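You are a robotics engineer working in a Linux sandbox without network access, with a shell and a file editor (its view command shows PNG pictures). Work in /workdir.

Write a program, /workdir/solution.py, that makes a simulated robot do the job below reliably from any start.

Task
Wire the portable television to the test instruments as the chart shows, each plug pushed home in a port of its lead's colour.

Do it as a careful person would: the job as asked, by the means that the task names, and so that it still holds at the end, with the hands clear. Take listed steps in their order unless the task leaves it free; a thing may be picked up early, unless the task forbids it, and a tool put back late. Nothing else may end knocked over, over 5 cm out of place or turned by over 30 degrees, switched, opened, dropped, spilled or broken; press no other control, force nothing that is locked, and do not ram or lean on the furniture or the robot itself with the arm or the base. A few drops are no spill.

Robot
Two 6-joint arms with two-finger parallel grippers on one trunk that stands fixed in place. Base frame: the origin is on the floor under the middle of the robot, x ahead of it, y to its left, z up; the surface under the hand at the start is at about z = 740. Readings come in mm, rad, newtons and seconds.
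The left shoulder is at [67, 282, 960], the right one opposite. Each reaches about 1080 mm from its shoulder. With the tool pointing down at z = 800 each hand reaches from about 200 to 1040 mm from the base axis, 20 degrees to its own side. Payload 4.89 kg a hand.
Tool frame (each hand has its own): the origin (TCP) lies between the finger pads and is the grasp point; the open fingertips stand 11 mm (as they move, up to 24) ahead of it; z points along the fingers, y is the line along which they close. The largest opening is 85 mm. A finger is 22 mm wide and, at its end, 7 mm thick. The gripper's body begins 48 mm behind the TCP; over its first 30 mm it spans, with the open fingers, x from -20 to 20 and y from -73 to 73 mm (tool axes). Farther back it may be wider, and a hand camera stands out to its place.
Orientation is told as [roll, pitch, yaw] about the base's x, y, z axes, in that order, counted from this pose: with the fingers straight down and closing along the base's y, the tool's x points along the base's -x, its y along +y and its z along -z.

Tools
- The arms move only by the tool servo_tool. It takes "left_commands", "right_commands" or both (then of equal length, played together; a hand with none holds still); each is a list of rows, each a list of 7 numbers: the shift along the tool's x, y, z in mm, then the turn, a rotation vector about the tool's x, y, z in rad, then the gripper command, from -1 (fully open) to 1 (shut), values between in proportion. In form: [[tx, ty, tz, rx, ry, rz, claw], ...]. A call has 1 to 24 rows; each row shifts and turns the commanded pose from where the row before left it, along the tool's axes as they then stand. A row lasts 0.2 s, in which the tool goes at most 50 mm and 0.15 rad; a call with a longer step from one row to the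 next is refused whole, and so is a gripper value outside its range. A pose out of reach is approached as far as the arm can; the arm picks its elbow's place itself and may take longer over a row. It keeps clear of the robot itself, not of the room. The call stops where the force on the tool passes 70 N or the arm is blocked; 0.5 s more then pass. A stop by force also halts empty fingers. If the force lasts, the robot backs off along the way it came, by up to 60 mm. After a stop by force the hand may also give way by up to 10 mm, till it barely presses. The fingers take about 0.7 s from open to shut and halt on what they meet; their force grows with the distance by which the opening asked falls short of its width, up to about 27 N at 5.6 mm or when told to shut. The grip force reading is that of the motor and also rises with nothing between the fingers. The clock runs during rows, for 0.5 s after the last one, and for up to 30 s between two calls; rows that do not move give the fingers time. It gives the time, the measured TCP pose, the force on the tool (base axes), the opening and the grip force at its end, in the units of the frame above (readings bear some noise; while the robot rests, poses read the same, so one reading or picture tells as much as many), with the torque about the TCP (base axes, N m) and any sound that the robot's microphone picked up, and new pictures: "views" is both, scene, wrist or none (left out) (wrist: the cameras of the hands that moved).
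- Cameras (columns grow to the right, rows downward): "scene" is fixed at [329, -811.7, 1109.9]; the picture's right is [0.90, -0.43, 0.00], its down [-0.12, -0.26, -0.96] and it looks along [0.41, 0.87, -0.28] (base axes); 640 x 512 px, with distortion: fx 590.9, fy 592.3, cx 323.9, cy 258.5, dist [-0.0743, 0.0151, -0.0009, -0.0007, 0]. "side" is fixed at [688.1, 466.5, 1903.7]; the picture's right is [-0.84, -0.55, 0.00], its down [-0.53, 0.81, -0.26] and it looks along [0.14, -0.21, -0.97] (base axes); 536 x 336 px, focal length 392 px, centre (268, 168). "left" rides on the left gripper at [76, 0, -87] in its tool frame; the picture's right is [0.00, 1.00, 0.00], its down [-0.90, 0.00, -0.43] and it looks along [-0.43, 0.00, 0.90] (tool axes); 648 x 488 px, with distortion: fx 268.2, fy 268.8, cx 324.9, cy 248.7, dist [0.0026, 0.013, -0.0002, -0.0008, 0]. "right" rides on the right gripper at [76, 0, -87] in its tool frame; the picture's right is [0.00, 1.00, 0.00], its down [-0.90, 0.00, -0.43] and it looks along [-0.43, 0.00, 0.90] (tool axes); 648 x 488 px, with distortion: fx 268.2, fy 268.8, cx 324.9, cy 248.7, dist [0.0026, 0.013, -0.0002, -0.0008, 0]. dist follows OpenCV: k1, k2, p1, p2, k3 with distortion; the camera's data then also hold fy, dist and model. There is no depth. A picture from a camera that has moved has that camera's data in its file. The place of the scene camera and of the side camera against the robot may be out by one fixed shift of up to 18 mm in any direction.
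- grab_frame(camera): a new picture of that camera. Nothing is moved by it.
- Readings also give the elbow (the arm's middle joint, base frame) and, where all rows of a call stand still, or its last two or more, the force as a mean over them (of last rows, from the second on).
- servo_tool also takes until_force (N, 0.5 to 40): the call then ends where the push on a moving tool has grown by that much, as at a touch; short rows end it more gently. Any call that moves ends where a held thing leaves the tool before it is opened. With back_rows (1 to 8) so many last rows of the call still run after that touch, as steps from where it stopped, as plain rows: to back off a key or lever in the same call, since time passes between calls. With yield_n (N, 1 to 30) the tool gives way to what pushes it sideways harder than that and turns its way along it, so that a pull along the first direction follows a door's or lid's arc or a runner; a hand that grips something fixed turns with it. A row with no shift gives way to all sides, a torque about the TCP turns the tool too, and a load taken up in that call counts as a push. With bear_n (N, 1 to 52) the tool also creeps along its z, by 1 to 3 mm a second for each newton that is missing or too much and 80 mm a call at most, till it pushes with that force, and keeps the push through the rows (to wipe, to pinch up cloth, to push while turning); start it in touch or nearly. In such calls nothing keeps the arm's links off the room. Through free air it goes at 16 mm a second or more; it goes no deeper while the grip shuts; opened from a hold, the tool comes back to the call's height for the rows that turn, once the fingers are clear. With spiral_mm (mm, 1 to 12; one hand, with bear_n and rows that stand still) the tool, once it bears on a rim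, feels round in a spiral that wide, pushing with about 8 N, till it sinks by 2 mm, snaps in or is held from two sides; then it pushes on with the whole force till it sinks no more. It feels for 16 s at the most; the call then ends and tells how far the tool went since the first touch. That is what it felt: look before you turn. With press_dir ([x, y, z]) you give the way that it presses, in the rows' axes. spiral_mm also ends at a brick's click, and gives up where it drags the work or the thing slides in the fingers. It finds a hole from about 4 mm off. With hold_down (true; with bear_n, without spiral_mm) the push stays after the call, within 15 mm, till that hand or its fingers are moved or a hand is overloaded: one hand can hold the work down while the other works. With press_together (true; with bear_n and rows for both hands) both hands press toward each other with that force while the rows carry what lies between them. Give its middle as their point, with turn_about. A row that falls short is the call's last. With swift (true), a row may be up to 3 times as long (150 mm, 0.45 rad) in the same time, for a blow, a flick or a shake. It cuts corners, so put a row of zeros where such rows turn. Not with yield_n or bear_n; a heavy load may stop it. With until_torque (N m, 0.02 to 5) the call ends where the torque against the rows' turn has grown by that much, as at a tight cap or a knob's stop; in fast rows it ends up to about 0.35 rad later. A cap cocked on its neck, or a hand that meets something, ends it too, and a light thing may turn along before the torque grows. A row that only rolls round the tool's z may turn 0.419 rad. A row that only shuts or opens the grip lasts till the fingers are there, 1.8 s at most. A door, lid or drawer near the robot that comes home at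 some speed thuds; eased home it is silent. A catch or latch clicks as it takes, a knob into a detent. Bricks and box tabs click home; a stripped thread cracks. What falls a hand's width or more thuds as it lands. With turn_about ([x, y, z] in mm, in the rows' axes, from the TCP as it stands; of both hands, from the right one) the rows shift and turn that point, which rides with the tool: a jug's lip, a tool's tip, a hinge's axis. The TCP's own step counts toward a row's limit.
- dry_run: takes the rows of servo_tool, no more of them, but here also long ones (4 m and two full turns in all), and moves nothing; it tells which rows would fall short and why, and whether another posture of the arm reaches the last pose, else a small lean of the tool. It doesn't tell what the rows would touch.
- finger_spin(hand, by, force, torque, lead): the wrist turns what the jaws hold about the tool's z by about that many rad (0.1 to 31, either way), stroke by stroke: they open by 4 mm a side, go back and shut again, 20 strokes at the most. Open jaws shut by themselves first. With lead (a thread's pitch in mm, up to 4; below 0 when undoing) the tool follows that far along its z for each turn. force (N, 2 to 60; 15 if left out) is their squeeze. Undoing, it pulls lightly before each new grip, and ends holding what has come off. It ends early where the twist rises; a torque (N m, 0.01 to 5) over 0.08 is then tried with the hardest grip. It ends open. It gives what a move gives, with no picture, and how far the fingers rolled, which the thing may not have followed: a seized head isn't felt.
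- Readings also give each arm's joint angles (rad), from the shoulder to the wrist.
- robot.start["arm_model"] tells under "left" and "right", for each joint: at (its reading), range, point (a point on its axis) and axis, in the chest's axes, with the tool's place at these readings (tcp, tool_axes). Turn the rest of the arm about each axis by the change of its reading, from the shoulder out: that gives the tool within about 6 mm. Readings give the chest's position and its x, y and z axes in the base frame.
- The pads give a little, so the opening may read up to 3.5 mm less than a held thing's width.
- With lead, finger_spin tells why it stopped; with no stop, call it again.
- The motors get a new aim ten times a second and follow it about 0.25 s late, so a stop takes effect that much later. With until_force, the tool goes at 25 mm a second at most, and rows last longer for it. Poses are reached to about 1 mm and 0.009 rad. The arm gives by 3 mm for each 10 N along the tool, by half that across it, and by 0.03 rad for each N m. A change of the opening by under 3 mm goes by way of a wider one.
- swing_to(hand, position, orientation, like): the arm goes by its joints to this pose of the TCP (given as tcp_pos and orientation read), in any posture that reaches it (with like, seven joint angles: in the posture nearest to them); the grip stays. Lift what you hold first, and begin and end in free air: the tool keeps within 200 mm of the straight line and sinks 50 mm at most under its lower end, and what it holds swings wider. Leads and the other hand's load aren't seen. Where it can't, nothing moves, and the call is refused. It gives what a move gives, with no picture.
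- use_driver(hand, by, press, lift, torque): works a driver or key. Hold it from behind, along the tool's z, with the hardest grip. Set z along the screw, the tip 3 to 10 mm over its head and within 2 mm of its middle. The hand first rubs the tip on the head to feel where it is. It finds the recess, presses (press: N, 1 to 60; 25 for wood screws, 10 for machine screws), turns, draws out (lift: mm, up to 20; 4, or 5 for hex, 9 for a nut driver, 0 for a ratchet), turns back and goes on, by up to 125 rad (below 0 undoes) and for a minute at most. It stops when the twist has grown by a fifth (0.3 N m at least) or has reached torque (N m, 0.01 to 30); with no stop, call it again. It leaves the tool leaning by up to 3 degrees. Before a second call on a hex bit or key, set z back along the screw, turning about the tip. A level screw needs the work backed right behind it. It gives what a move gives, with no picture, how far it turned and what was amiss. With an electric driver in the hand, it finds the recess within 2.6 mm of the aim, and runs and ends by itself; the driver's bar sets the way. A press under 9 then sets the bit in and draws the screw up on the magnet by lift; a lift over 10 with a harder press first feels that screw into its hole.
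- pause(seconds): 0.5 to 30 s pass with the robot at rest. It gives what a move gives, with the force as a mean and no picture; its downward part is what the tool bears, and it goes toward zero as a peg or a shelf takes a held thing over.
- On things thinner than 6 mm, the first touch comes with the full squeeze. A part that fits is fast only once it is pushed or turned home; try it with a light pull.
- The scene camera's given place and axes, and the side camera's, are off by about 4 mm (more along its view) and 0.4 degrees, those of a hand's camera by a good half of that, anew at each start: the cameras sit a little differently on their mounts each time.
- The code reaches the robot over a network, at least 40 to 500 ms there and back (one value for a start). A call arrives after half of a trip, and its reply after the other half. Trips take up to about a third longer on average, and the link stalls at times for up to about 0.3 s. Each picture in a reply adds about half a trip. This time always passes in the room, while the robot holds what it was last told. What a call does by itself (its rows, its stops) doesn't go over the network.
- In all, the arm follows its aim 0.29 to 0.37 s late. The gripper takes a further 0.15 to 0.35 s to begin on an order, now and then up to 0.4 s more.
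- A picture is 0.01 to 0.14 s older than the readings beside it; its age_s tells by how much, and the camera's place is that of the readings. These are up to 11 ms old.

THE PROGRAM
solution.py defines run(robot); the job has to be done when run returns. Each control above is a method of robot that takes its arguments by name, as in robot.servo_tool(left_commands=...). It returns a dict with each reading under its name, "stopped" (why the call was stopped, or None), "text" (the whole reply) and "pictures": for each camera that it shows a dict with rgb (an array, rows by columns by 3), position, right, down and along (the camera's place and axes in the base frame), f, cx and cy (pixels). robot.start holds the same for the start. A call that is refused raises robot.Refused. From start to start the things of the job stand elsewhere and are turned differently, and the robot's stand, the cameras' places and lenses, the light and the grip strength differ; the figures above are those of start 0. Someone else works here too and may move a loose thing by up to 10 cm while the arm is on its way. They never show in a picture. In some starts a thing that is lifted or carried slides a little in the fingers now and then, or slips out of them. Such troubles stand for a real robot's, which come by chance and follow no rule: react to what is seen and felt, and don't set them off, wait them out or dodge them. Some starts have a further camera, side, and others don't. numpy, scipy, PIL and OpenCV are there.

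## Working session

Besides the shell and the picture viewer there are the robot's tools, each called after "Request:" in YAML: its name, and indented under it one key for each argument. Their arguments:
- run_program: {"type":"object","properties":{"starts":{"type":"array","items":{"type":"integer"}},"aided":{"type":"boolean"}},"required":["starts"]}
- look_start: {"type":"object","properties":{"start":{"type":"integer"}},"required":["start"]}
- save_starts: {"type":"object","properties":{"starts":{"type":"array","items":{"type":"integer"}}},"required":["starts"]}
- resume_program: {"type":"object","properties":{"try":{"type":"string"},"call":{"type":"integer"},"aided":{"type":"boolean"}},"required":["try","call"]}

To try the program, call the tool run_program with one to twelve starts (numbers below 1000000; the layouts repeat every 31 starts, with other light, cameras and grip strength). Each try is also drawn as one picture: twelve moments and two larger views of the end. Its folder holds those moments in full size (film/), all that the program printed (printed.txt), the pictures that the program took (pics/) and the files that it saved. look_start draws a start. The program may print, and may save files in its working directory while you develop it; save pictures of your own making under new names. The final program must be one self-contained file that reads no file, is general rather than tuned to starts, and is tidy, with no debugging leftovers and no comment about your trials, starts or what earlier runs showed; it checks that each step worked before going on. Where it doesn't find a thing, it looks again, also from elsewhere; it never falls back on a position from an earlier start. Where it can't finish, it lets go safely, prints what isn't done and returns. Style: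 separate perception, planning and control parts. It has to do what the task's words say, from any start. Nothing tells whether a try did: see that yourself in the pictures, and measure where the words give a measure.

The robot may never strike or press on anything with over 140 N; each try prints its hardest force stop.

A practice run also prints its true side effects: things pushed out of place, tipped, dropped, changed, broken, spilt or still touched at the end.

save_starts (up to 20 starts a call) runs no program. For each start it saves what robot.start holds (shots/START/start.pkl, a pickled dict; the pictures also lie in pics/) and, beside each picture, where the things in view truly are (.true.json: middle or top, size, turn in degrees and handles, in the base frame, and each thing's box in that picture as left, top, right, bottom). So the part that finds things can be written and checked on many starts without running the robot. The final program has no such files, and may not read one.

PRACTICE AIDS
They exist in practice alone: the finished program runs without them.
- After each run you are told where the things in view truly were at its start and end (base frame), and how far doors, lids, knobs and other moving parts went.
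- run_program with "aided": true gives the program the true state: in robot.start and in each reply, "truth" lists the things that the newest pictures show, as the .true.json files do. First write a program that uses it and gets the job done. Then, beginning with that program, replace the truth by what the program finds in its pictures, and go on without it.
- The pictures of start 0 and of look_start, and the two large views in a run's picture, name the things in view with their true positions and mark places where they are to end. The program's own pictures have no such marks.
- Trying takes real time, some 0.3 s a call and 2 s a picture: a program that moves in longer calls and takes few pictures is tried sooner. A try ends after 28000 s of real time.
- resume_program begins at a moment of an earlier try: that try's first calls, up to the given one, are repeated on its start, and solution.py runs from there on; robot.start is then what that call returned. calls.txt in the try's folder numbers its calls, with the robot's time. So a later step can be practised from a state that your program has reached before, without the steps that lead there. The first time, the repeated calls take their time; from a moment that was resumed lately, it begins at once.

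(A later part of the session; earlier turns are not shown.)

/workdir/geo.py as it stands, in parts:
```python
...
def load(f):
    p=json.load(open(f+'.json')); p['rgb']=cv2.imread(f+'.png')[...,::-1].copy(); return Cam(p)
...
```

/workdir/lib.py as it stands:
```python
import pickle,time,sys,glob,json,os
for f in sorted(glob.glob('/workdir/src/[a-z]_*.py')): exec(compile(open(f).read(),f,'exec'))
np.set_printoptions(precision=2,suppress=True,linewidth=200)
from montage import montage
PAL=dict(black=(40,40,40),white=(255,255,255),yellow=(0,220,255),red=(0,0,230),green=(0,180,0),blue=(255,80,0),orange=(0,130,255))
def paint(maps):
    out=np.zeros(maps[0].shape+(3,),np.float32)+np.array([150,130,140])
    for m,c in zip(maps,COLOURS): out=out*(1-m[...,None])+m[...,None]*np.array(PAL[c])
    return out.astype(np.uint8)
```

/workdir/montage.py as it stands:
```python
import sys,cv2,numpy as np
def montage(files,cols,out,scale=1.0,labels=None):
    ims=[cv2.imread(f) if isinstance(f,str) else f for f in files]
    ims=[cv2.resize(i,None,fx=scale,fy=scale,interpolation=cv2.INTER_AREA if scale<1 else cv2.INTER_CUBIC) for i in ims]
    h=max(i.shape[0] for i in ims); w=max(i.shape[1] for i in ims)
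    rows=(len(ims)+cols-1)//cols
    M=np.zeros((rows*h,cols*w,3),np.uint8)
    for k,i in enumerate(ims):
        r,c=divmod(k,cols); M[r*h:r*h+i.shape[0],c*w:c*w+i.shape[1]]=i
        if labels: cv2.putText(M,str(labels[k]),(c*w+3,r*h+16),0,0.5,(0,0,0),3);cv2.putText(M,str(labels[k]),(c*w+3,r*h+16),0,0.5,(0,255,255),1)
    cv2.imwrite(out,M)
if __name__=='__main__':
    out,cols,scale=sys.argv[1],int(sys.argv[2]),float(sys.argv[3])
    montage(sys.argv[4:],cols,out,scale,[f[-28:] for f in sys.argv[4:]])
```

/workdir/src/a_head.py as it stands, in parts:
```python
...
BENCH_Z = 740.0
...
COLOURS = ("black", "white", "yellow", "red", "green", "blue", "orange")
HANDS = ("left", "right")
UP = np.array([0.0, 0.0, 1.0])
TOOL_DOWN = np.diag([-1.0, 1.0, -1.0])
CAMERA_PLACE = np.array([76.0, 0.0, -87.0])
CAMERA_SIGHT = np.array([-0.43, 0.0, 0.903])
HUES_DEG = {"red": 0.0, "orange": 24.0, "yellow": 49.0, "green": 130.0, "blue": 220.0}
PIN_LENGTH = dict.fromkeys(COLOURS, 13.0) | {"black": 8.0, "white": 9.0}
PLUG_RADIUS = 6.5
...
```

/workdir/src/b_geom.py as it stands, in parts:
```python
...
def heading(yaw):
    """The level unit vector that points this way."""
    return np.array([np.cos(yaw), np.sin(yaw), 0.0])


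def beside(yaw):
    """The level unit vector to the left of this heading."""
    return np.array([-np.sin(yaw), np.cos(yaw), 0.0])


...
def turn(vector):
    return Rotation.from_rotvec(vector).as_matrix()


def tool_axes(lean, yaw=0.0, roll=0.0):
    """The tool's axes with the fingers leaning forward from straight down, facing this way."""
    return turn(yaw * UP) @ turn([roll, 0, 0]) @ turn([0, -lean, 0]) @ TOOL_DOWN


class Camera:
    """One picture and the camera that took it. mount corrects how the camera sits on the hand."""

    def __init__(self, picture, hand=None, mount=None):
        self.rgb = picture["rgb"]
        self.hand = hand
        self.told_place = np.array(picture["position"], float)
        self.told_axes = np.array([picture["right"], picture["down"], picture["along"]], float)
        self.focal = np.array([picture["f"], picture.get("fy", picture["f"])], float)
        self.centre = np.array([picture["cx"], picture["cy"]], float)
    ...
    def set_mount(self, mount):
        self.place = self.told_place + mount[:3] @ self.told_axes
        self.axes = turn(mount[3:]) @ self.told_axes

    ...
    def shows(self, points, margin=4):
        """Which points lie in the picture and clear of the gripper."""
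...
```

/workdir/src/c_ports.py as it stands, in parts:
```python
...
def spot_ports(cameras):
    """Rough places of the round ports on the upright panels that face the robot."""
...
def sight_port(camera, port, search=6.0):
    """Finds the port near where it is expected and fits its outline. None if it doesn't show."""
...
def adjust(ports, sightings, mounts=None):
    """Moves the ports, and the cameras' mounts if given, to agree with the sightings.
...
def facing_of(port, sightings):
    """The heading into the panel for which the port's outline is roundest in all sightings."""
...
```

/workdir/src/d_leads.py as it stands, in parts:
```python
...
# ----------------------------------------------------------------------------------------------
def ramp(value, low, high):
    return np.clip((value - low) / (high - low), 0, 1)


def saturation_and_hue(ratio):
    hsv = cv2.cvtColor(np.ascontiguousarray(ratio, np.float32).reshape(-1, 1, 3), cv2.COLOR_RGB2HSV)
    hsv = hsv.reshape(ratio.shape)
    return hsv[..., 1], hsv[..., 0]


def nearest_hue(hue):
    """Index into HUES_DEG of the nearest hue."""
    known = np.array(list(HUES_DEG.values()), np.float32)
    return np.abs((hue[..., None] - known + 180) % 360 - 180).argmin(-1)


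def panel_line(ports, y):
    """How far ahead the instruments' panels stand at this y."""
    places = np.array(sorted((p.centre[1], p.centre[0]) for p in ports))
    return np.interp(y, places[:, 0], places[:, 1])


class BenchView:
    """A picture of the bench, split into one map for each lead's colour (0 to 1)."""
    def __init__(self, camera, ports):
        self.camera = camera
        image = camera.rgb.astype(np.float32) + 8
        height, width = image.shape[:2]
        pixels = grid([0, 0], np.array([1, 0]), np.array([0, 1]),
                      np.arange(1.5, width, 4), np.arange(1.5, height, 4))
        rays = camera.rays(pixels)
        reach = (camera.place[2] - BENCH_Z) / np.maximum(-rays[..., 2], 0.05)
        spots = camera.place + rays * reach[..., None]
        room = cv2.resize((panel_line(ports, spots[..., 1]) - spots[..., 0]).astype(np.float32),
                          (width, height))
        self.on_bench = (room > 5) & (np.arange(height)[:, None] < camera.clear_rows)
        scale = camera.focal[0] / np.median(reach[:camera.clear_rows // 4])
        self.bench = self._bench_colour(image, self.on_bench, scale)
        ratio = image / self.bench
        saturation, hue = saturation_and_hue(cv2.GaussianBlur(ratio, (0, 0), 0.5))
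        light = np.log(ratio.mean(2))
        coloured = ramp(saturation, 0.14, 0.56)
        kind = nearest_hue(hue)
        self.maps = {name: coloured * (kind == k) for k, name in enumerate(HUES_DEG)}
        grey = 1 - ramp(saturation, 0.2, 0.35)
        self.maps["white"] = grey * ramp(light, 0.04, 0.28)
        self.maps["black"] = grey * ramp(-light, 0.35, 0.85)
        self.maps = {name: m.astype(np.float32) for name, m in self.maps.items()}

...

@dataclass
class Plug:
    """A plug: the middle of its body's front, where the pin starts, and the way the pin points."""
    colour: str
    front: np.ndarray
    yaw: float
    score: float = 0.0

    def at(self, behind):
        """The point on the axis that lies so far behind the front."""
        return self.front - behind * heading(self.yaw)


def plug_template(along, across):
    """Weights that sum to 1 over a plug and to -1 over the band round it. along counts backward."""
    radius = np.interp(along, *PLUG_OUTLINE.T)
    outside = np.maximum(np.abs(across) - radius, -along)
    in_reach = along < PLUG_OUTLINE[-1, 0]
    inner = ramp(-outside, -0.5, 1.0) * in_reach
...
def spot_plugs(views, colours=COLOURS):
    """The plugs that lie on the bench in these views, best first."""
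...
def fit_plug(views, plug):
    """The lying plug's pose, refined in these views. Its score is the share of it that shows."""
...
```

```bash
cd /workdir && cut -c1-190 runs/005_start0/log.txt | sed -n '1,14p;38,62p'; head -12 runs/006_start1/log.txt | cut -c1-150; cat runs/005_start0/pics/008_right.json; head -5 runs/005_start0/calls.txt | cut -c1-200
```

```text
1  r t 2.7 [783.0 -59.0 816.8] e [-0.7 -0.0 -0.0] [-0 -2 0] F [0.5 0.2 0.9] o 26.1 0.0   [('gre', [797.0, -67.0, 746.0], -121.0, 90), ('gre', [773.0, -108.0, 746.0], -121.0, 90)]
2  r t 4.5 [783.6 -58.8 766.7] e [-0.1 0.2 -0.1] [-0 -2 0] F [0.2 0.0 -0.7] o 26.1 0.0   [('gre', [797.0, -67.0, 746.0], -121.0, 90), ('gre', [773.0, -108.0, 746.0], -121.0, 90)]
3 shut r t 5.9 [783.6 -58.8 766.7] e [-0.1 0.2 -0.1] [-0 -2 0] F [0.7 -0.6 0.1] o 12.9 26.5   [('gre', [797.0, -67.0, 747.0], -121.0, 90), ('gre', [773.0, -108.0, 746.0], -121.0, 90)]
4 lift r t 7.2 [783.5 -58.9 802.5] e [-0.2 0.1 0.7] [-0 -2 0] F [0.3 -0.1 -0.2] o 12.9 26.6   [('gre', [797.0, -67.0, 782.0], -121.0, 90), ('gre', [773.0, -108.0, 746.0], -121.0, 90)]
5 pre r t 9.4 [834.4 11.0 796.8] e [0.3 0.2 0.6] [5 0 -2] F [1.1 0.0 -0.2] o 12.9 26.5   [('gre', [850.0, 11.0, 777.0], -90.0, 90), ('gre', [774.0, -110.0, 747.0], -129.0, 90)]
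6 try 0 0 r t 10.8 [846.6 11.0 796.6] e [0.5 0.2 0.4] [5 0 -2] F [-0.4 -0.5 -0.2] o 12.9 27.2   [('gre', [863.0, 11.0, 776.0], -90.0, 90), ('gre', [774.0, -111.0, 747.0], -132.0, 90)]
7 push r t 13.9 [862.7 10.9 796.0] e [-7.4 0.1 -0.2] [-5 9 -5] F [-0.1 -0.7 0.3] o 12.9 26.8 stopped in row 12 (right hand): the force on the tool changed by as much as was asked; the comman
   depth [13.6 0.1 -0.2]
8 pull r t 15.3 [862.4 10.8 795.8] e [0.9 -0.1 -0.2] [-2 -4 -6] F [3.4 -0.2 -1.2] o 12.9 26.7   [('gre', [877.0, 11.0, 776.0], -90.0, 91), ('gre', [775.0, -112.0, 747.0], -137.0, 90)]
9 pull r t 16.7 [862.3 10.7 795.9] e [2.0 -0.2 -0.1] [-0 -7 -3] F [7.4 1.2 -1.8] o 12.9 26.6   [('gre', [877.0, 11.0, 776.0], -90.0, 90), ('gre', [775.0, -112.0, 747.0], -137.0, 90)]
10 pull r t 18.0 [861.9 10.8 796.2] e [2.8 -0.1 0.2] [-0 -7 -5] F [8.6 1.5 -2.7] o 12.9 26.6   [('gre', [877.0, 11.0, 776.0], -90.0, 90), ('gre', [775.0, -112.0, 747.0], -137.0, 90)]
11 pull r t 19.3 [859.8 10.5 796.4] e [1.9 -0.4 0.4] [2 -9 -3] F [8.7 1.7 -1.2] o 12.9 27.2   [('gre', [875.0, 11.0, 776.0], -90.0, 89), ('gre', [775.0, -112.0, 747.0], -137.0, 90)]
12 pull r t 20.6 [859.3 10.6 796.4] e [2.6 -0.3 0.4] [-0 -10 -5] F [9.1 0.3 -1.4] o 12.9 26.8   [('gre', [874.0, 11.0, 776.0], -90.0, 89), ('gre', [775.0, -112.0, 747.0], -137.0, 90)]
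13 out r t 22.0 [844.4 11.7 796.9] e [0.3 0.9 0.7] [-0 -4 -3] F [0.3 -0.4 -0.6] o 12.9 26.7  ['heard: pop'] [('gre', [859.0, 12.0, 776.0], -90.0, 89), ('gre', [775.0, -112.0, 747.0], -139.0,
31 out r t 51.5 [845.3 8.0 796.8] e [1.2 -0.3 0.6] [0 -4 4] F [0.7 0.7 -0.1] o 12.9 26.6   [('gre', [858.0, 8.0, 776.0], -90.0, 89), ('gre', [775.0, -112.0, 747.0], -140.0, 90)]
32 try 0 4 r t 52.7 [845.1 10.1 799.9] e [-1.0 -0.7 -0.3] [0 -2 4] F [0.0 0.1 0.0] o 12.9 27.1   [('gre', [859.0, 10.0, 780.0], -90.0, 88), ('gre', [775.0, -112.0, 747.0], -140.0, 90)]
33 push r t 54.9 [851.0 10.8 799.6] e [-19.1 -0.0 -0.6] [-0 7 2] F [-2.0 -0.2 0.8] o 12.9 26.4 stopped in row 8 (right hand): the force on the tool changed by as much as was asked; the comma
   depth [1.9 -0.0 3.4]
34 out r t 56.1 [845.0 10.3 800.8] e [0.9 -0.5 0.6] [-0 5 2] F [-0.2 -0.2 -0.6] o 12.9 26.5   [('gre', [858.0, 10.0, 781.0], -90.0, 89), ('gre', [775.0, -112.0, 747.0], -141.0, 90)]
35 spiral r t 57.2 [847.3 11.6 799.9] e [-0.3 -0.2 0.2] [-0 5 2] F [0.3 0.7 -1.0] o 12.9 26.6   [('gre', [860.0, 12.0, 780.0], -90.0, 89), ('gre', [775.0, -112.0, 747.0], -141.0, 90)]
36  r t 64.8 [866.3 10.7 797.8] e [18.7 -1.1 -1.9] [-7 87 -4] F [-2.9 0.6 -0.1] o 12.9 26.9 stopped in row 2 (right hand): it sank and bears again, or is held from two sides; the commanded p
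   depth [17.2 -0.1 1.6]
37  r t 65.9 [866.3 10.7 797.7] e [0.0 0.0 -0.1] [-7 85 -2] F [-0.4 0.2 0.4] o 12.9 26.4   [('gre', [877.0, 11.0, 777.0], -90.0, 87), ('gre', [775.0, -112.0, 747.0], -141.0, 90)]
38 open r t 67.7 [866.3 10.7 797.7] e [0.0 0.0 -0.1] [-7 85 -2] F [-0.1 0.3 -0.8] o 22.3 0.0   [('gre', [877.0, 11.0, 776.0], -90.0, 89), ('gre', [775.0, -112.0, 747.0], -141.0, 90)]
39 up r t 69.6 [857.3 11.0 859.0] e [6.0 0.3 1.2] [-7 85 -4] F [0.4 -0.1 -0.2] o 22.3 0.1   [('gre', [877.0, 11.0, 776.0], -90.0, 89), ('gre', [775.0, -112.0, 747.0], -141.0, 90)]
40  r t 72.6 [613.9 -297.6 975.4] e [13.9 2.4 25.4] [-3 84 0] F [0.3 0.3 -0.3] o 22.3 0.0   [('gre', [877.0, 11.0, 776.0], -90.0, 89), ('gre', [775.0, -112.0, 747.0], -141.0, 90)]
41  l t 75.5 [803.9 283.4 816.9] e [0.0 0.1 0.1] [-1 2 -0] F [-0.4 0.5 0.9] o 26.1 0.1   [('whi', [817.0, 280.0, 746.0], -104.0, 90), ('whi', [797.0, 236.0, 746.0], -103.0, 90)]
42  l t 77.3 [803.3 282.7 767.6] e [-0.6 -0.6 0.8] [-1 2 -0] F [0.9 -0.4 0.4] o 26.1 0.1   [('whi', [817.0, 280.0, 746.0], -104.0, 90), ('whi', [797.0, 236.0, 746.0], -103.0, 90)]
43 shut l t 78.8 [803.3 282.7 767.4] e [-0.6 -0.6 0.6] [-1 2 -0] F [0.3 0.4 -0.8] o 12.9 27.1   [('whi', [817.0, 279.0, 747.0], -104.0, 90), ('whi', [797.0, 236.0, 746.0], -103.0, 90)]
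44 lift l t 80.2 [804.0 283.3 802.2] e [0.1 0.0 0.4] [-1 2 -0] F [0.3 -0.9 0.0] o 12.9 26.7   [('whi', [817.0, 280.0, 781.0], -104.0, 90), ('whi', [797.0, 236.0, 747.0], -103.0, 90)]
45 pre l t 82.2 [827.1 356.1 797.6] e [0.2 -0.2 0.7] [2 3 1] F [-0.1 0.0 0.2] o 12.9 26.8   [('whi', [841.0, 356.0, 777.0], -90.0, 90), ('whi', [799.0, 234.0, 747.0], -116.0, 90)]
46 try 0 0 l t 83.6 [838.4 356.3 797.7] e [-0.5 -0.0 0.8] [2 3 1] F [0.0 0.7 0.0] o 12.9 27.4   [('whi', [852.0, 356.0, 777.0], -90.0, 90), ('whi', [799.0, 234.0, 747.0], -119.0, 90)]
47 push l t 86.4 [852.2 357.0 796.2] e [-6.7 0.7 -0.7] [-0 14 4] F [1.9 1.2 0.0] o 12.9 27.3 stopped in row 10 (left hand): the force on the tool changed by as much as was asked; the command
   depth [10.3 0.7 -0.7]
48 pull l t 87.8 [851.7 357.1 795.8] e [0.7 0.1 -0.4] [1 -4 -2] F [4.5 2.6 -2.5] o 12.9 26.6   [('whi', [864.0, 357.0, 776.0], -90.0, 92), ('whi', [800.0, 234.0, 747.0], -122.0, 90)]
49 pull l t 89.1 [851.4 357.2 795.9] e [1.6 0.2 -0.3] [2 -7 -1] F [8.9 3.2 -2.5] o 12.9 26.8   [('whi', [864.0, 357.0, 776.0], -90.0, 92), ('whi', [800.0, 234.0, 747.0], -122.0, 90)]
50 pull l t 90.5 [850.6 357.2 796.6] e [2.0 0.2 0.4] [2 -7 -1] F [7.4 2.1 -3.2] o 12.9 26.5   [('whi', [864.0, 357.0, 776.0], -90.0, 90), ('whi', [800.0, 234.0, 747.0], -123.0, 90)]
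51 pull l t 91.8 [849.7 357.1 796.5] e [2.3 0.1 0.3] [2 -7 -3] F [9.0 0.9 -3.1] o 12.9 26.6   [('whi', [863.0, 357.0, 776.0], -90.0, 90), ('whi', [800.0, 234.0, 747.0], -123.0, 90)]
52 pull l t 93.1 [848.9 357.2 796.5] e [2.7 0.2 0.3] [2 -7 -3] F [9.5 0.4 -3.2] o 12.9 27.0   [('whi', [862.0, 357.0, 776.0], -90.0, 89), ('whi', [800.0, 233.0, 747.0], -124.0, 90)]
1  l t 1.7 [500.1 400.7 1020.7] e [0.1 0.7 0.7] [-3 -2 -0] F [-0.3 1.0 -0.1] o 85.4 0.0   
2 scan r t 3.9 [778.5 -320.5 902.6] e [-0.1 -0.5 -0.7] [2 2 1] F [-0.3 0.5 -0.2] o 26.5 0.1   
3 scan r t 5.6 [779.0 -170.5 902.9] e [0.4 -0.5 -0.4] [0 -0 0] F [-1.4 -0.4 -0.3] o 26.5 0.0   
4 scan r t 7.3 [779.6 -19.8 902.8] e [1.0 0.2 -0.5] [0 -0 0] F [0.4 0.2 0.1] o 26.5 0.0   
5 cal r t 9.2 [827.4 -59.9 882.4] e [0.2 0.6 0.4] [2 -3 -4] F [1.0 0.2 0.3] o 26.5 0.1   
6 cal r t 11.4 [827.0 -310.2 881.9] e [-0.2 0.3 -0.1] [3 -4 -4] F [-0.3 -0.4 -0.1] o 26.5 0.0   
7 cal r t 14.1 [824.7 -294.6 881.6] e [0.8 0.1 -0.4] [-3 1 2] F [-0.1 -0.5 0.4] o 26.5 0.1   
8 cal r t 16.5 [828.0 -49.4 881.7] e [0.8 0.1 -0.3] [1 4 1] F [-0.4 0.1 -0.2] o 26.5 0.0   
9 bench r t 18.8 [816.6 -49.5 903.2] e [0.6 0.5 0.2] [4 -2 -3] F [0.0 0.3 -0.2] o 26.5 0.1   
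10 bench r t 20.3 [787.2 -160.4 895.0] e [1.3 -0.4 -0.6] [-0 -0 -4] F [0.2 -0.2 -0.3] o 26.5 0.0   
11 bench r t 21.7 [816.7 -270.7 902.6] e [0.7 -0.7 -0.4] [2 2 -2] F [0.3 -0.3 0.0] o 26.5 0.0   
12 look r t 23.4 [810.5 -169.6 816.5] e [0.5 0.4 -0.5] [0 0 -3] F [-0.4 -0.1 0.0] o 26.5 0.0   
{"position": [763.2, 11.8, 853.3], "right": [0.0055, 1.0, -0.0044], "down": [0.7075, -0.0008, 0.7067], "along": [0.7066, -0.0069, -0.7075], "f": 268.2, "cx": 324.9, "cy": 248.7, "fy": 268.8, "dist": [0.0026, 0.013, -0.0002, -0.0008, 0], "model": "radial", "age_s": 0.031}1 2.7 s servo_tool
2 4.5 s servo_tool
3 5.9 s servo_tool
4 7.2 s servo_tool
5 9.4 s servo_tool
```

```bash
cd /workdir && python3 - <<'E'
from lib import *
D=pickle.load(open('d6.pkl','rb'))
for d,(C,ports,S,mounts) in list(D.items())[:8:2]:
    print(d)
    for p,s in zip(ports,S):
        ins=np.array([x.inside for x in s]); m=np.median(ins,0); sat,hue=saturation_and_hue(m[None]/255)
        print('  ',p.centre.round(0),m.round(0),np.median([x.around for x in s],0).round(0),'s%.2f h%.0f'%(sat[0],hue[0]),ins.mean(1).min().round(),ins.mean(1).max().round())
E
```

```text
runs/006_start1
   [ 884. -391.  776.] [152.  80.  30.] [83. 60. 37.] s0.80 h24 83.0 92.0
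   [ 884. -321.  776.] [ 37.  63. 111.] [109. 112. 106.] s0.67 h219 64.0 76.0
   [ 884. -271.  776.] [ 40. 100.  53.] [120. 123. 117.] s0.60 h132 56.0 69.0
   [ 884. -118.  776.] [166.  88.  34.] [45. 45. 43.] s0.80 h24 92.0 99.0
   [884. -79. 776.] [ 43.  72. 125.] [44. 45. 44.] s0.66 h219 76.0 84.0
   [884. -40. 776.] [ 44. 103.  54.] [45. 46. 43.] s0.57 h131 60.0 71.0
   [885.  -1. 776.] [142.  46.  38.] [48. 46. 43.] s0.73 h5 64.0 79.0
   [885.  38. 776.] [172. 135.  36.] [48. 47. 43.] s0.79 h44 103.0 119.0
   [885.  77. 776.] [177. 170. 149.] [48. 46. 43.] s0.16 h45 145.0 172.0
   [885. 117. 776.] [39. 38. 32.] [48. 47. 42.] s0.19 h47 34.0 39.0
   [885. 217. 776.] [138.  45.  34.] [151. 137. 104.] s0.75 h6 69.0 77.0
   [885. 262. 776.] [158. 122.  28.] [143. 129.  99.] s0.82 h43 95.0 111.0
   [885. 306. 776.] [151. 141. 121.] [136. 122.  93.] s0.20 h42 131.0 148.0
   [885. 387. 776.] [34. 32. 27.] [46. 61. 74.] s0.20 h45 29.0 33.0
runs/006_start15
   [ 872. -400.  776.] [174.  86.  31.] [97. 65. 39.] s0.82 h23 89.0 104.0
   [ 884. -321.  776.] [ 43.  71. 126.] [135. 129. 120.] s0.66 h220 73.0 88.0
   [ 884. -271.  776.] [ 43. 108.  56.] [138. 131. 123.] s0.60 h132 66.0 78.0
   [ 884. -118.  776.] [183.  94.  31.] [46. 45. 43.] s0.83 h25 101.0 113.0
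   [884. -79. 776.] [ 45.  74. 131.] [46. 44. 44.] s0.66 h220 81.0 91.0
   [884. -40. 776.] [ 45. 110.  55.] [45. 44. 43.] s0.59 h129 67.0 79.0
   [884.  -1. 776.] [153.  44.  35.] [47. 44. 43.] s0.77 h5 71.0 88.0
   [884.  38. 776.] [181. 146.  36.] [47. 46. 44.] s0.80 h45 112.0 132.0
   [884.  77. 776.] [188. 183. 170.] [46. 47. 47.] s0.09 h44 158.0 195.0
   [885. 116. 776.] [35. 36. 35.] [46. 48. 48.] s0.04 h121 32.0 39.0
   [885. 216. 776.] [143.  44.  35.] [156. 144. 118.] s0.75 h5 67.0 76.0
   [884. 261. 776.] [156. 126.  29.] [139. 132. 108.] s0.82 h46 96.0 110.0
   [885. 306. 776.] [155. 151. 139.] [137. 129. 105.] s0.10 h48 138.0 162.0
   [885. 387. 776.] [27. 28. 27.] [40. 59. 77.] s0.06 h129 26.0 31.0
runs/006_start4
   [ 885. -390.  776.] [128.  68.  25.] [70. 51. 32.] s0.80 h25 63.0 84.0
   [ 885. -320.  776.] [32. 53. 92.] [90. 93. 88.] s0.65 h219 47.0 62.0
   [ 885. -270.  776.] [31. 76. 39.] [89. 93. 87.] s0.59 h131 45.0 60.0
   [ 885. -118.  776.] [129.  70.  28.] [36. 37. 35.] s0.79 h25 57.0 82.0
   [885. -79. 776.] [33. 55. 93.] [35. 37. 34.] s0.64 h218 49.0 67.0
   [885. -40. 776.] [32. 75. 39.] [30. 32. 30.] s0.58 h130 39.0 56.0
   [885.  -1. 776.] [101.  35.  29.] [34. 36. 34.] s0.71 h5 41.0 60.0
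   [885.  39. 776.] [128. 106.  30.] [37. 37. 35.] s0.77 h47 62.0 91.0
   [885.  77. 776.] [134. 134. 120.] [36. 37. 35.] s0.11 h60 75.0 132.0
   [885. 117. 776.] [31. 31. 28.] [37. 38. 36.] s0.09 h71 27.0 31.0
   [871. 210. 776.] [105.  38.  32.] [115. 111.  89.] s0.70 h5 47.0 64.0
   [871. 255. 776.] [125. 102.  30.] [111. 108.  87.] s0.76 h46 70.0 94.0
   [871. 300. 776.] [128. 128. 115.] [112. 109.  87.] s0.11 h64 114.0 129.0
   [885. 388. 776.] [27. 28. 26.] [37. 53. 67.] s0.10 h86 25.0 31.0
runs/006_start8
   [ 884. -390.  776.] [133.  69.  24.] [71. 51. 30.] s0.82 h25 69.0 83.0
   [ 884. -320.  776.] [30. 53. 97.] [93. 97. 94.] s0.70 h219 55.0 66.0
   [ 884. -271.  776.] [30. 83. 43.] [ 98. 102.  99.] s0.64 h135 48.0 55.0
   [ 885. -117.  776.] [127.  68.  27.] [33. 34. 33.] s0.79 h25 67.0 99.0
   [885. -78. 776.] [31. 55. 97.] [32. 34. 34.] s0.68 h219 55.0 82.0
   [885. -39. 776.] [29. 76. 40.] [30. 33. 31.] s0.62 h134 47.0 68.0
   [885.  -0. 776.] [97. 33. 29.] [32. 33. 33.] s0.70 h4 47.0 72.0
   [885.  39. 776.] [132. 107.  32.] [38. 38. 36.] s0.76 h45 76.0 109.0
   [885.  78. 776.] [147. 144. 138.] [39. 39. 40.] s0.06 h39 105.0 157.0
   [885. 117. 776.] [33. 33. 32.] [40. 40. 41.] s0.03 h46 25.0 44.0
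   [869. 214. 776.] [111.  39.  35.] [123. 116.  99.] s0.68 h3 53.0 73.0
   [869. 259. 776.] [140. 112.  35.] [125. 118. 101.] s0.75 h44 80.0 103.0
   [869. 304. 776.] [138. 135. 129.] [121. 115.  98.] s0.07 h41 125.0 148.0
   [885. 397. 776.] [30. 30. 30.] [40. 56. 76.] s0.02 h97 23.0 34.0
```

```bash
cd /workdir && python3 - <<'E'
import re
s=open('src/b_geom.py').read()
s=s.replace('''class Camera:
''','''@dataclass
class Pose:
    """A place and three axes, as columns."""
    place: np.ndarray
    axes: np.ndarray

    def shifted(self, shift):
        return Pose(self.place + shift, self.axes)

    def to_base(self, points):
        return self.place + np.asarray(points, float) @ self.axes.T

    def to_tool(self, points):
        return (np.asarray(points, float) - self.place) @ self.axes


class Camera:
''')
open('src/b_geom.py','w').write(s)
s=open('src/d_leads.py').read()
a=s.index('def ramp('); b=s.index('def panel_line(')
col=s[a:b]; s=s[:a]+s[b:]
s=s.replace('''        coloured = ramp(saturation, 0.14, 0.56)
        kind = nearest_hue(hue)
        self.maps = {name: coloured * (kind == k) for k, name in enumerate(HUES_DEG)}
''','''        kind = nearest_hue(hue)
        self.maps = {name: ramp(saturation - EDGE_SATURATION[name], -0.2, 0.2) * (kind == k)
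                     for k, name in enumerate(HUES_DEG)}
''')
open('src/d_leads.py','w').write(s)
s=open('src/c_ports.py').read()
s=s.replace('@dataclass\nclass Port:',col+'@dataclass(eq=False)\nclass Port:')
s+='''

def name_colours(ports, sightings):
    """Gives each port the colour that its disc shows."""
    discs = np.array([np.median([s.inside for s in seen], axis=0) for seen in sightings])
    saturation, hue = saturation_and_hue(discs)
    middling = np.median(discs.max(1))
    for k, port in enumerate(ports):
        if saturation[k] > 0.42:
            port.colour = list(HUES_DEG)[nearest_hue(hue)[k]]
        else:
            port.colour = "white" if discs[k].max() > 0.6 * middling else "black"


def find_ports(scans, cameras, mounts):
    """The ports that show in these pictures, from right to left. Corrects the cameras' mounts."""
    ports = sorted(spot_ports(scans), key=lambda p: p.centre[1])
    for search in (8, 3):
        sightings = [[s for s in (sight_port(c, p, search) for c in cameras) if s] for p in ports]
        ports = [p for p, seen in zip(ports, sightings) if len(seen) > 1]
        sightings = [seen for seen in sightings if len(seen) > 1]
        if not ports:
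            return []
        adjust(ports, sightings, mounts)
        for port, seen in zip(ports, sightings):
            port.yaw = facing_of(port, seen)
    name_colours(ports, sightings)
    return ports
'''
open('src/c_ports.py','w').write(s)
s=open('src/a_head.py').read()
s=s.replace('PIN_LENGTH =','EDGE_SATURATION = {"red": 0.45, "orange": 0.5, "yellow": 0.5, "green": 0.3, "blue": 0.38}\nPIN_LENGTH =')
open('src/a_head.py','w').write(s)
E
cat > src/m_plan.py <<'E'


# ----------------------------------------------------------------------------------------------
# Planning
# ----------------------------------------------------------------------------------------------
GRASP_LEAN = np.radians(20)
GRASP_GAP = 27.0
FINGER_REACH = 23.5
FINGER_WIDTH = 22.0
GRASP_BEHIND = 15.0
CARRY_RISE = 55.0


def camera_pose(place, lean_deg, yaw_deg=0.0):
    """The tool's pose that puts its camera at this place."""
    axes = tool_axes(np.radians(lean_deg), np.radians(yaw_deg))
    return Pose(np.asarray(place, float) - axes @ CAMERA_PLACE, axes)


def facing_pose(target, distance, lean_deg, yaw_deg=0.0):
    """The tool's pose from which its camera sees the target just clear of the fingers."""
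    sight = tool_axes(np.radians(lean_deg), np.radians(yaw_deg)) @ turn([0, 0.07, 0]) @ CAMERA_SIGHT
    return camera_pose(np.asarray(target, float) - distance * sight, lean_deg, yaw_deg)


def bench_poses(spot, ports):
    """Three poses from which the camera sees this spot of the bench."""
    x = min(spot[0] - 15, panel_line(ports, spot[1] + np.arange(-120, 121, 20)).min() - 150)
    return [camera_pose([x, spot[1] - 65, BENCH_Z + 210], 4),
            camera_pose([x - 65, spot[1], BENCH_Z + 190], 22),
            camera_pose([x, spot[1] + 65, BENCH_Z + 210], 4)]


def grasp_pose(plug, lean=GRASP_LEAN, behind=GRASP_BEHIND, clearance=1.0):
    axes = tool_axes(lean, plug.yaw)
    tips = plug.at(behind)
    tips[2] = BENCH_Z + clearance + FINGER_WIDTH / 2 * abs(np.sin(lean))
    return Pose(tips - FINGER_REACH * axes[:, 2], axes)


def port_pose(hold, port, gap, aside=0.0, above=0.0):
    """The tool's pose that holds the plug in line with the port, its body so far from the panel."""
    axes = tool_axes(hold.lean, port.yaw)
    front = port.centre - gap * heading(port.yaw) + aside * beside(port.yaw) + above * UP
    return Pose(front - axes @ hold.front, axes)
E
cat > src/e_hold.py <<'E'


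# ----------------------------------------------------------------------------------------------
# Perception: the plug in the fingers
# ----------------------------------------------------------------------------------------------
@dataclass
class Hold:
    """How a plug sits in the fingers: its front in the tool frame, and the lean that levels it."""
    colour: str
    front: np.ndarray
    lean: float
E
cat > src/p_arm.py <<'E'


# ----------------------------------------------------------------------------------------------
# Control
# ----------------------------------------------------------------------------------------------
class Arm:
    """One arm: turns poses into rows, and keeps its newest readings."""

    def __init__(self, robot, hand):
        self.robot, self.hand = robot, hand
        self.claw = -1.0
        self.heard = set()
        self._read(robot.start)

    def _read(self, reply):
        self.reply = reply
        orientation = Rotation.from_euler("xyz", reply[f"{self.hand}_orientation"])
        self.pose = Pose(np.array(reply[f"{self.hand}_tcp_pos"], float),
                         orientation.as_matrix() @ TOOL_DOWN)
        self.force = np.array(reply[f"{self.hand}_ft_force"], float)
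        self.opening = reply[f"{self.hand}_opening"]
        for line in reply.get("text", "").splitlines():
            if line.startswith("heard:"):
                self.heard.update(line[6:].replace(",", " ").split())

    def _rows(self, poses, step):
        rows, here = [], self.pose
        for goal in poses:
            shift = goal.place - here.place
            rotation = Rotation.from_matrix(here.axes.T @ goal.axes).as_rotvec()
            count = int(max(np.linalg.norm(shift) / step, np.linalg.norm(rotation) / 0.13)) + 1
            for k in range(count):
                axes = here.axes @ turn(rotation * k / count)
                rows.append([*(shift @ axes / count), *(rotation / count)])
            here = goal
        return rows

    def move(self, *poses, step=40.0, gap=None, rest=0, look=False, touch=None):
        """Goes through these poses, at most step a row, then rests for some rows.

        gap sets the fingers' opening. With touch, a push of that many newtons ends the move.
        Returns whether the move ran to its end.
        """
        if gap is not None:
            self.claw = 1 - 2 * gap / 85.0
        rows = self._rows(poses, step) + [[0.0] * 6] * max(rest, int(look))
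        rows = [[float(value) for value in row] + [self.claw] for row in rows]
        extra = {"until_force": touch} if touch else {}
        while rows:
            part, rows = rows[:24], rows[24:]
            views = "wrist" if look and not rows else "none"
            self._read(self.robot.servo_tool(**{f"{self.hand}_commands": part}, views=views, **extra))
            if self.reply["stopped"]:
                return False
        return True

    def grip(self, gap):
        self.move(gap=gap, rest=4)

    def picture(self):
        """The hand camera's picture at the present pose."""
        if self.hand not in self.reply.get("pictures", {}):
            self.move(look=True)
        return self.reply["pictures"][self.hand]
E
cat > src/s_job.py <<'E'


# ----------------------------------------------------------------------------------------------
# The job
# ----------------------------------------------------------------------------------------------
class Job:
    def __init__(self, robot):
        self.arms = {hand: Arm(robot, hand) for hand in HANDS}
        self.mounts = {hand: np.zeros(6) for hand in HANDS}
        self.ports = []
        self.lying = {}
        self.filled = set()
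        self.working = None

    def use(self, hand):
        if self.working != hand:
            self.park(next(other for other in HANDS if other != hand))
            self.working = hand
        return self.arms[hand]

    def park(self, hand):
        arm = self.arms[hand]
        side = 1 if hand == "left" else -1
        high = Pose(np.array([min(arm.pose.place[0], 750), arm.pose.place[1], max(arm.pose.place[2], 900)]), arm.pose.axes)
        arm.move(high, Pose(np.array([500.0, side * 400, 1020]), TOOL_DOWN))

    def look(self, arm, *poses, tag=""):
        TAG(tag)  # dev
        arm.move(*poses, look=True, gap=None if arm.claw == 1 else GRASP_GAP)
        return Camera(arm.picture(), arm.hand, self.mounts[arm.hand])

    def survey(self):
        scans, others, bench = [], [], {}
        for hand, side in (("right", -1), ("left", 1)):
            arm = self.use(hand)
            for y in (350, 200, 50):
                scans.append(self.look(arm, facing_pose([885, 30 + side * y, 776], 270, 32), tag="scan"))
            for y, yaw in ((50, -35), (300, -35), (360, 30), (120, 35)):
                others.append(self.look(arm, facing_pose([885, 30 + side * y, 776], 230, 30, side * yaw), tag="cal"))
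            bench[hand] = [self.look(arm, camera_pose([x, 30 + side * y, z], lean), tag="bench")
                           for x, y, z, lean in ((725, 80, 990, 0), (690, 190, 960, 15), (725, 300, 990, 0))]
        self.ports = find_ports(scans, scans + others, self.mounts)
        trace("ports", [(p.colour, p.centre.round(1), round(np.degrees(p.yaw))) for p in self.ports])  # dev
        keep(ports=self.ports, mounts=self.mounts)  # dev
        views = []
        for hand in HANDS:
            for camera in bench[hand]:
                camera.set_mount(self.mounts[hand])
                views.append(BenchView(camera, self.ports))
        plugs = spot_plugs(views)
        for colour in COLOURS:
            self.lying[colour] = [p for p in plugs if p.colour == colour][:2]
            trace(colour, self.lying[colour])  # dev

    def find(self, arm, colour, count):
        spot = np.mean([p.at(20) for p in self.lying[colour]], axis=0)
        views = [BenchView(self.look(arm, pose, tag="local " + colour), self.ports) for pose in bench_poses(spot, self.ports)]
        plugs = spot_plugs(views, [colour])
        trace("spot", plugs)  # dev
        plugs = [fit_plug(views, p) for p in plugs[:count] if p.score > 0.45]
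        trace("fit", plugs)  # dev
        return plugs

    def pick(self, arm, plug):
        pose = grasp_pose(plug)
        TAG("hover")  # dev
        arm.move(pose.shifted([-10, 0, 100]), pose.shifted(50 * UP), gap=GRASP_GAP, look=True)
        TAG("down")  # dev
        arm.move(pose.shifted(30 * UP))
        arm.move(pose, step=5, touch=8)
        TAG("shut")  # dev
        arm.grip(0)
        hold = Hold(plug.colour, arm.pose.to_tool(plug.front), GRASP_LEAN)
        if not 10.5 < arm.opening < 14.5:
            arm.grip(GRASP_GAP)
            arm.move(arm.pose.shifted(80 * UP))
            return None
        TAG("lift")  # dev
        arm.move(arm.pose.shifted(CARRY_RISE * UP), step=15, look=True)
        return hold

    def insert(self, arm, hold, port):
        pin, way = PIN_LENGTH[hold.colour], heading(port.yaw)
        TAG("carry")  # dev
        arm.move(port_pose(hold, port, pin + 25, above=25), step=20, look=True)
        TAG("standoff")  # dev
        arm.move(port_pose(hold, port, pin + 12), step=10, look=True)
        for aside, above in ((0, 0), (0, 2.2), (0, -2.2), (2, 0), (-2, 0), (0, 4.4), (0, -4.4)):
            if arm.opening < 10:
                return False
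            TAG(f"aim {aside} {above}")  # dev
            arm.move(port_pose(hold, port, pin + 6, aside, above), step=5, rest=1)
            arm.heard.clear()
            TAG("push")  # dev
            arm.move(arm.pose.shifted((pin + 16) * way), step=2, touch=18, look=True)
            depth = (arm.pose.to_base(hold.front) - port.centre) @ way
            trace("depth", hold.colour, round(depth, 1), arm.heard)  # dev
            if "snap" in arm.heard:
                TAG("pull")  # dev
                holds = not arm.move(arm.pose.shifted(-2.5 * way), step=0.3, touch=3)
                trace("holds", holds)  # dev
                return True
            TAG("back")  # dev
            arm.move(arm.pose.shifted(-(depth + pin + 6) * way), step=5)
        return False

    def wire(self, colour):
        ports = [p for p in self.ports if p.colour == colour]
        arm = self.use("left" if ports[0].centre[1] + ports[1].centre[1] > 2 * np.median([p.centre[1] for p in self.ports]) else "right")
        for _ in range(4):
            free = [p for p in ports if p not in self.filled]
            if not free or not self.lying[colour]:
                return
            plugs = self.find(arm, colour, len(free))
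            if not plugs:
                continue
            plugs.sort(key=lambda p: p.at(20)[1])
            pairs = list(zip(plugs, free))
            plug, port = min(pairs, key=lambda pair: np.linalg.norm(pair[0].front - pair[1].centre))
            self.lying[colour] = plugs
            if abs(plug.yaw) > 1.5:
                return
            hold = self.pick(arm, plug)
            if hold is None:
                continue
            if self.insert(arm, hold, port):
                self.filled.add(port)
                self.lying[colour] = [p for p in plugs if p is not plug]
            TAG("release")  # dev
            arm.grip(22)
            arm.move(arm.pose.shifted([-15, 0, 45]), arm.pose.shifted([-40, 0, 100]), step=20)


def run(robot):
    robot = Recorder(robot)  # dev
    job = Job(robot)
    job.survey()
    for colour in ("white", "yellow", "black", "red", "blue", "green", "orange"):
        job.wire(colour)
    for hand, ys in (("right", (-250, -100)), ("left", (150, 300))):
        arm = job.use(hand)
        for y in ys:
            job.look(arm, camera_pose([720, y, 1000], 10), tag="final")
    job.park("left")
    print(len(job.filled), "filled")
E
cat > dev.py <<'E'


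import pickle, time
np.set_printoptions(precision=1, suppress=True, linewidth=250)
_LOG = open("log.txt", "w")
_STATE = {"tag": "", "kept": {}, "calls": []}
Plug.__repr__ = lambda p: f"<{p.colour[:3]} {p.front[0]:.1f} {p.front[1]:.1f} {p.front[2]:.1f} {np.degrees(p.yaw):.0f}d s{p.score:.2f}>"
def TAG(tag): _STATE["tag"] = tag
def trace(*a): print("#", *a, file=_LOG, flush=True)
def _plain(v):
    if isinstance(v, dict): return {k: _plain(x) for k, x in v.items()}
    if isinstance(v, (list, tuple)): return [_plain(x) for x in v]
    if hasattr(v, "__dataclass_fields__"): return _plain(vars(v))
    return v.copy() if isinstance(v, np.ndarray) else v
def keep(**kw):
    with open("kept.pkl", "ab") as f: pickle.dump((len(_STATE["calls"]), _plain(kw)), f)
class Recorder:
    def __init__(s, robot): s.r = robot; s.start = robot.start; s.Refused = robot.Refused; s.cpu = time.process_time()
    def __getattr__(s, name):
        def call(**kw):
            cpu = time.process_time() - s.cpu
            L = getattr(s.r, name)(**kw)
            s.cpu = time.process_time()
            h = "left" if "left_commands" in kw or kw.get("hand") == "left" else "right"
            rec = {k: v for k, v in L.items() if k != "pictures"}
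            rec.update(tag=_STATE["tag"], hand=h, n=len(_STATE["calls"]) + 1, pics=list(L.get("pictures", {})), kw=kw)
            _STATE["calls"].append(1)
            with open("calls.pkl", "ab") as f: pickle.dump(rec, f)
            if h + "_tcp_pos" in L:
                extra = [l for l in L["text"].split("\n") if l.startswith("heard")]
                print(rec["n"], rec["tag"], h[0], f"t{L['time_s']:.0f}", np.array(L[h + "_tcp_pos"]), np.degrees(L[h + "_orientation"]).round().astype(int), "F", np.array(L[h + "_ft_force"]), "o", L[h + "_opening"],
                      "PIC" if rec["pics"] else "", (L["stopped"] or "")[11:70], *extra, f"cpu{cpu:.1f}" if cpu > 1 else "", file=_LOG, flush=True)
            return L
        return call
E
cat > build.py <<'E'
import glob,sys,re
src=''.join(open(f).read() for f in sorted(glob.glob('/workdir/src/[a-z]_*.py')))
if len(sys.argv)>1 and sys.argv[1]=='final':
    src=''.join(l for l in src.splitlines(True) if not l.rstrip().endswith('# dev'))
else: src+=open('/workdir/dev.py').read()
compile(src,'solution.py','exec')
open('/workdir/solution.py','w').write(src); print(len(src.splitlines()),'lines')
E
python3 build.py
```

```text
852 lines
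```

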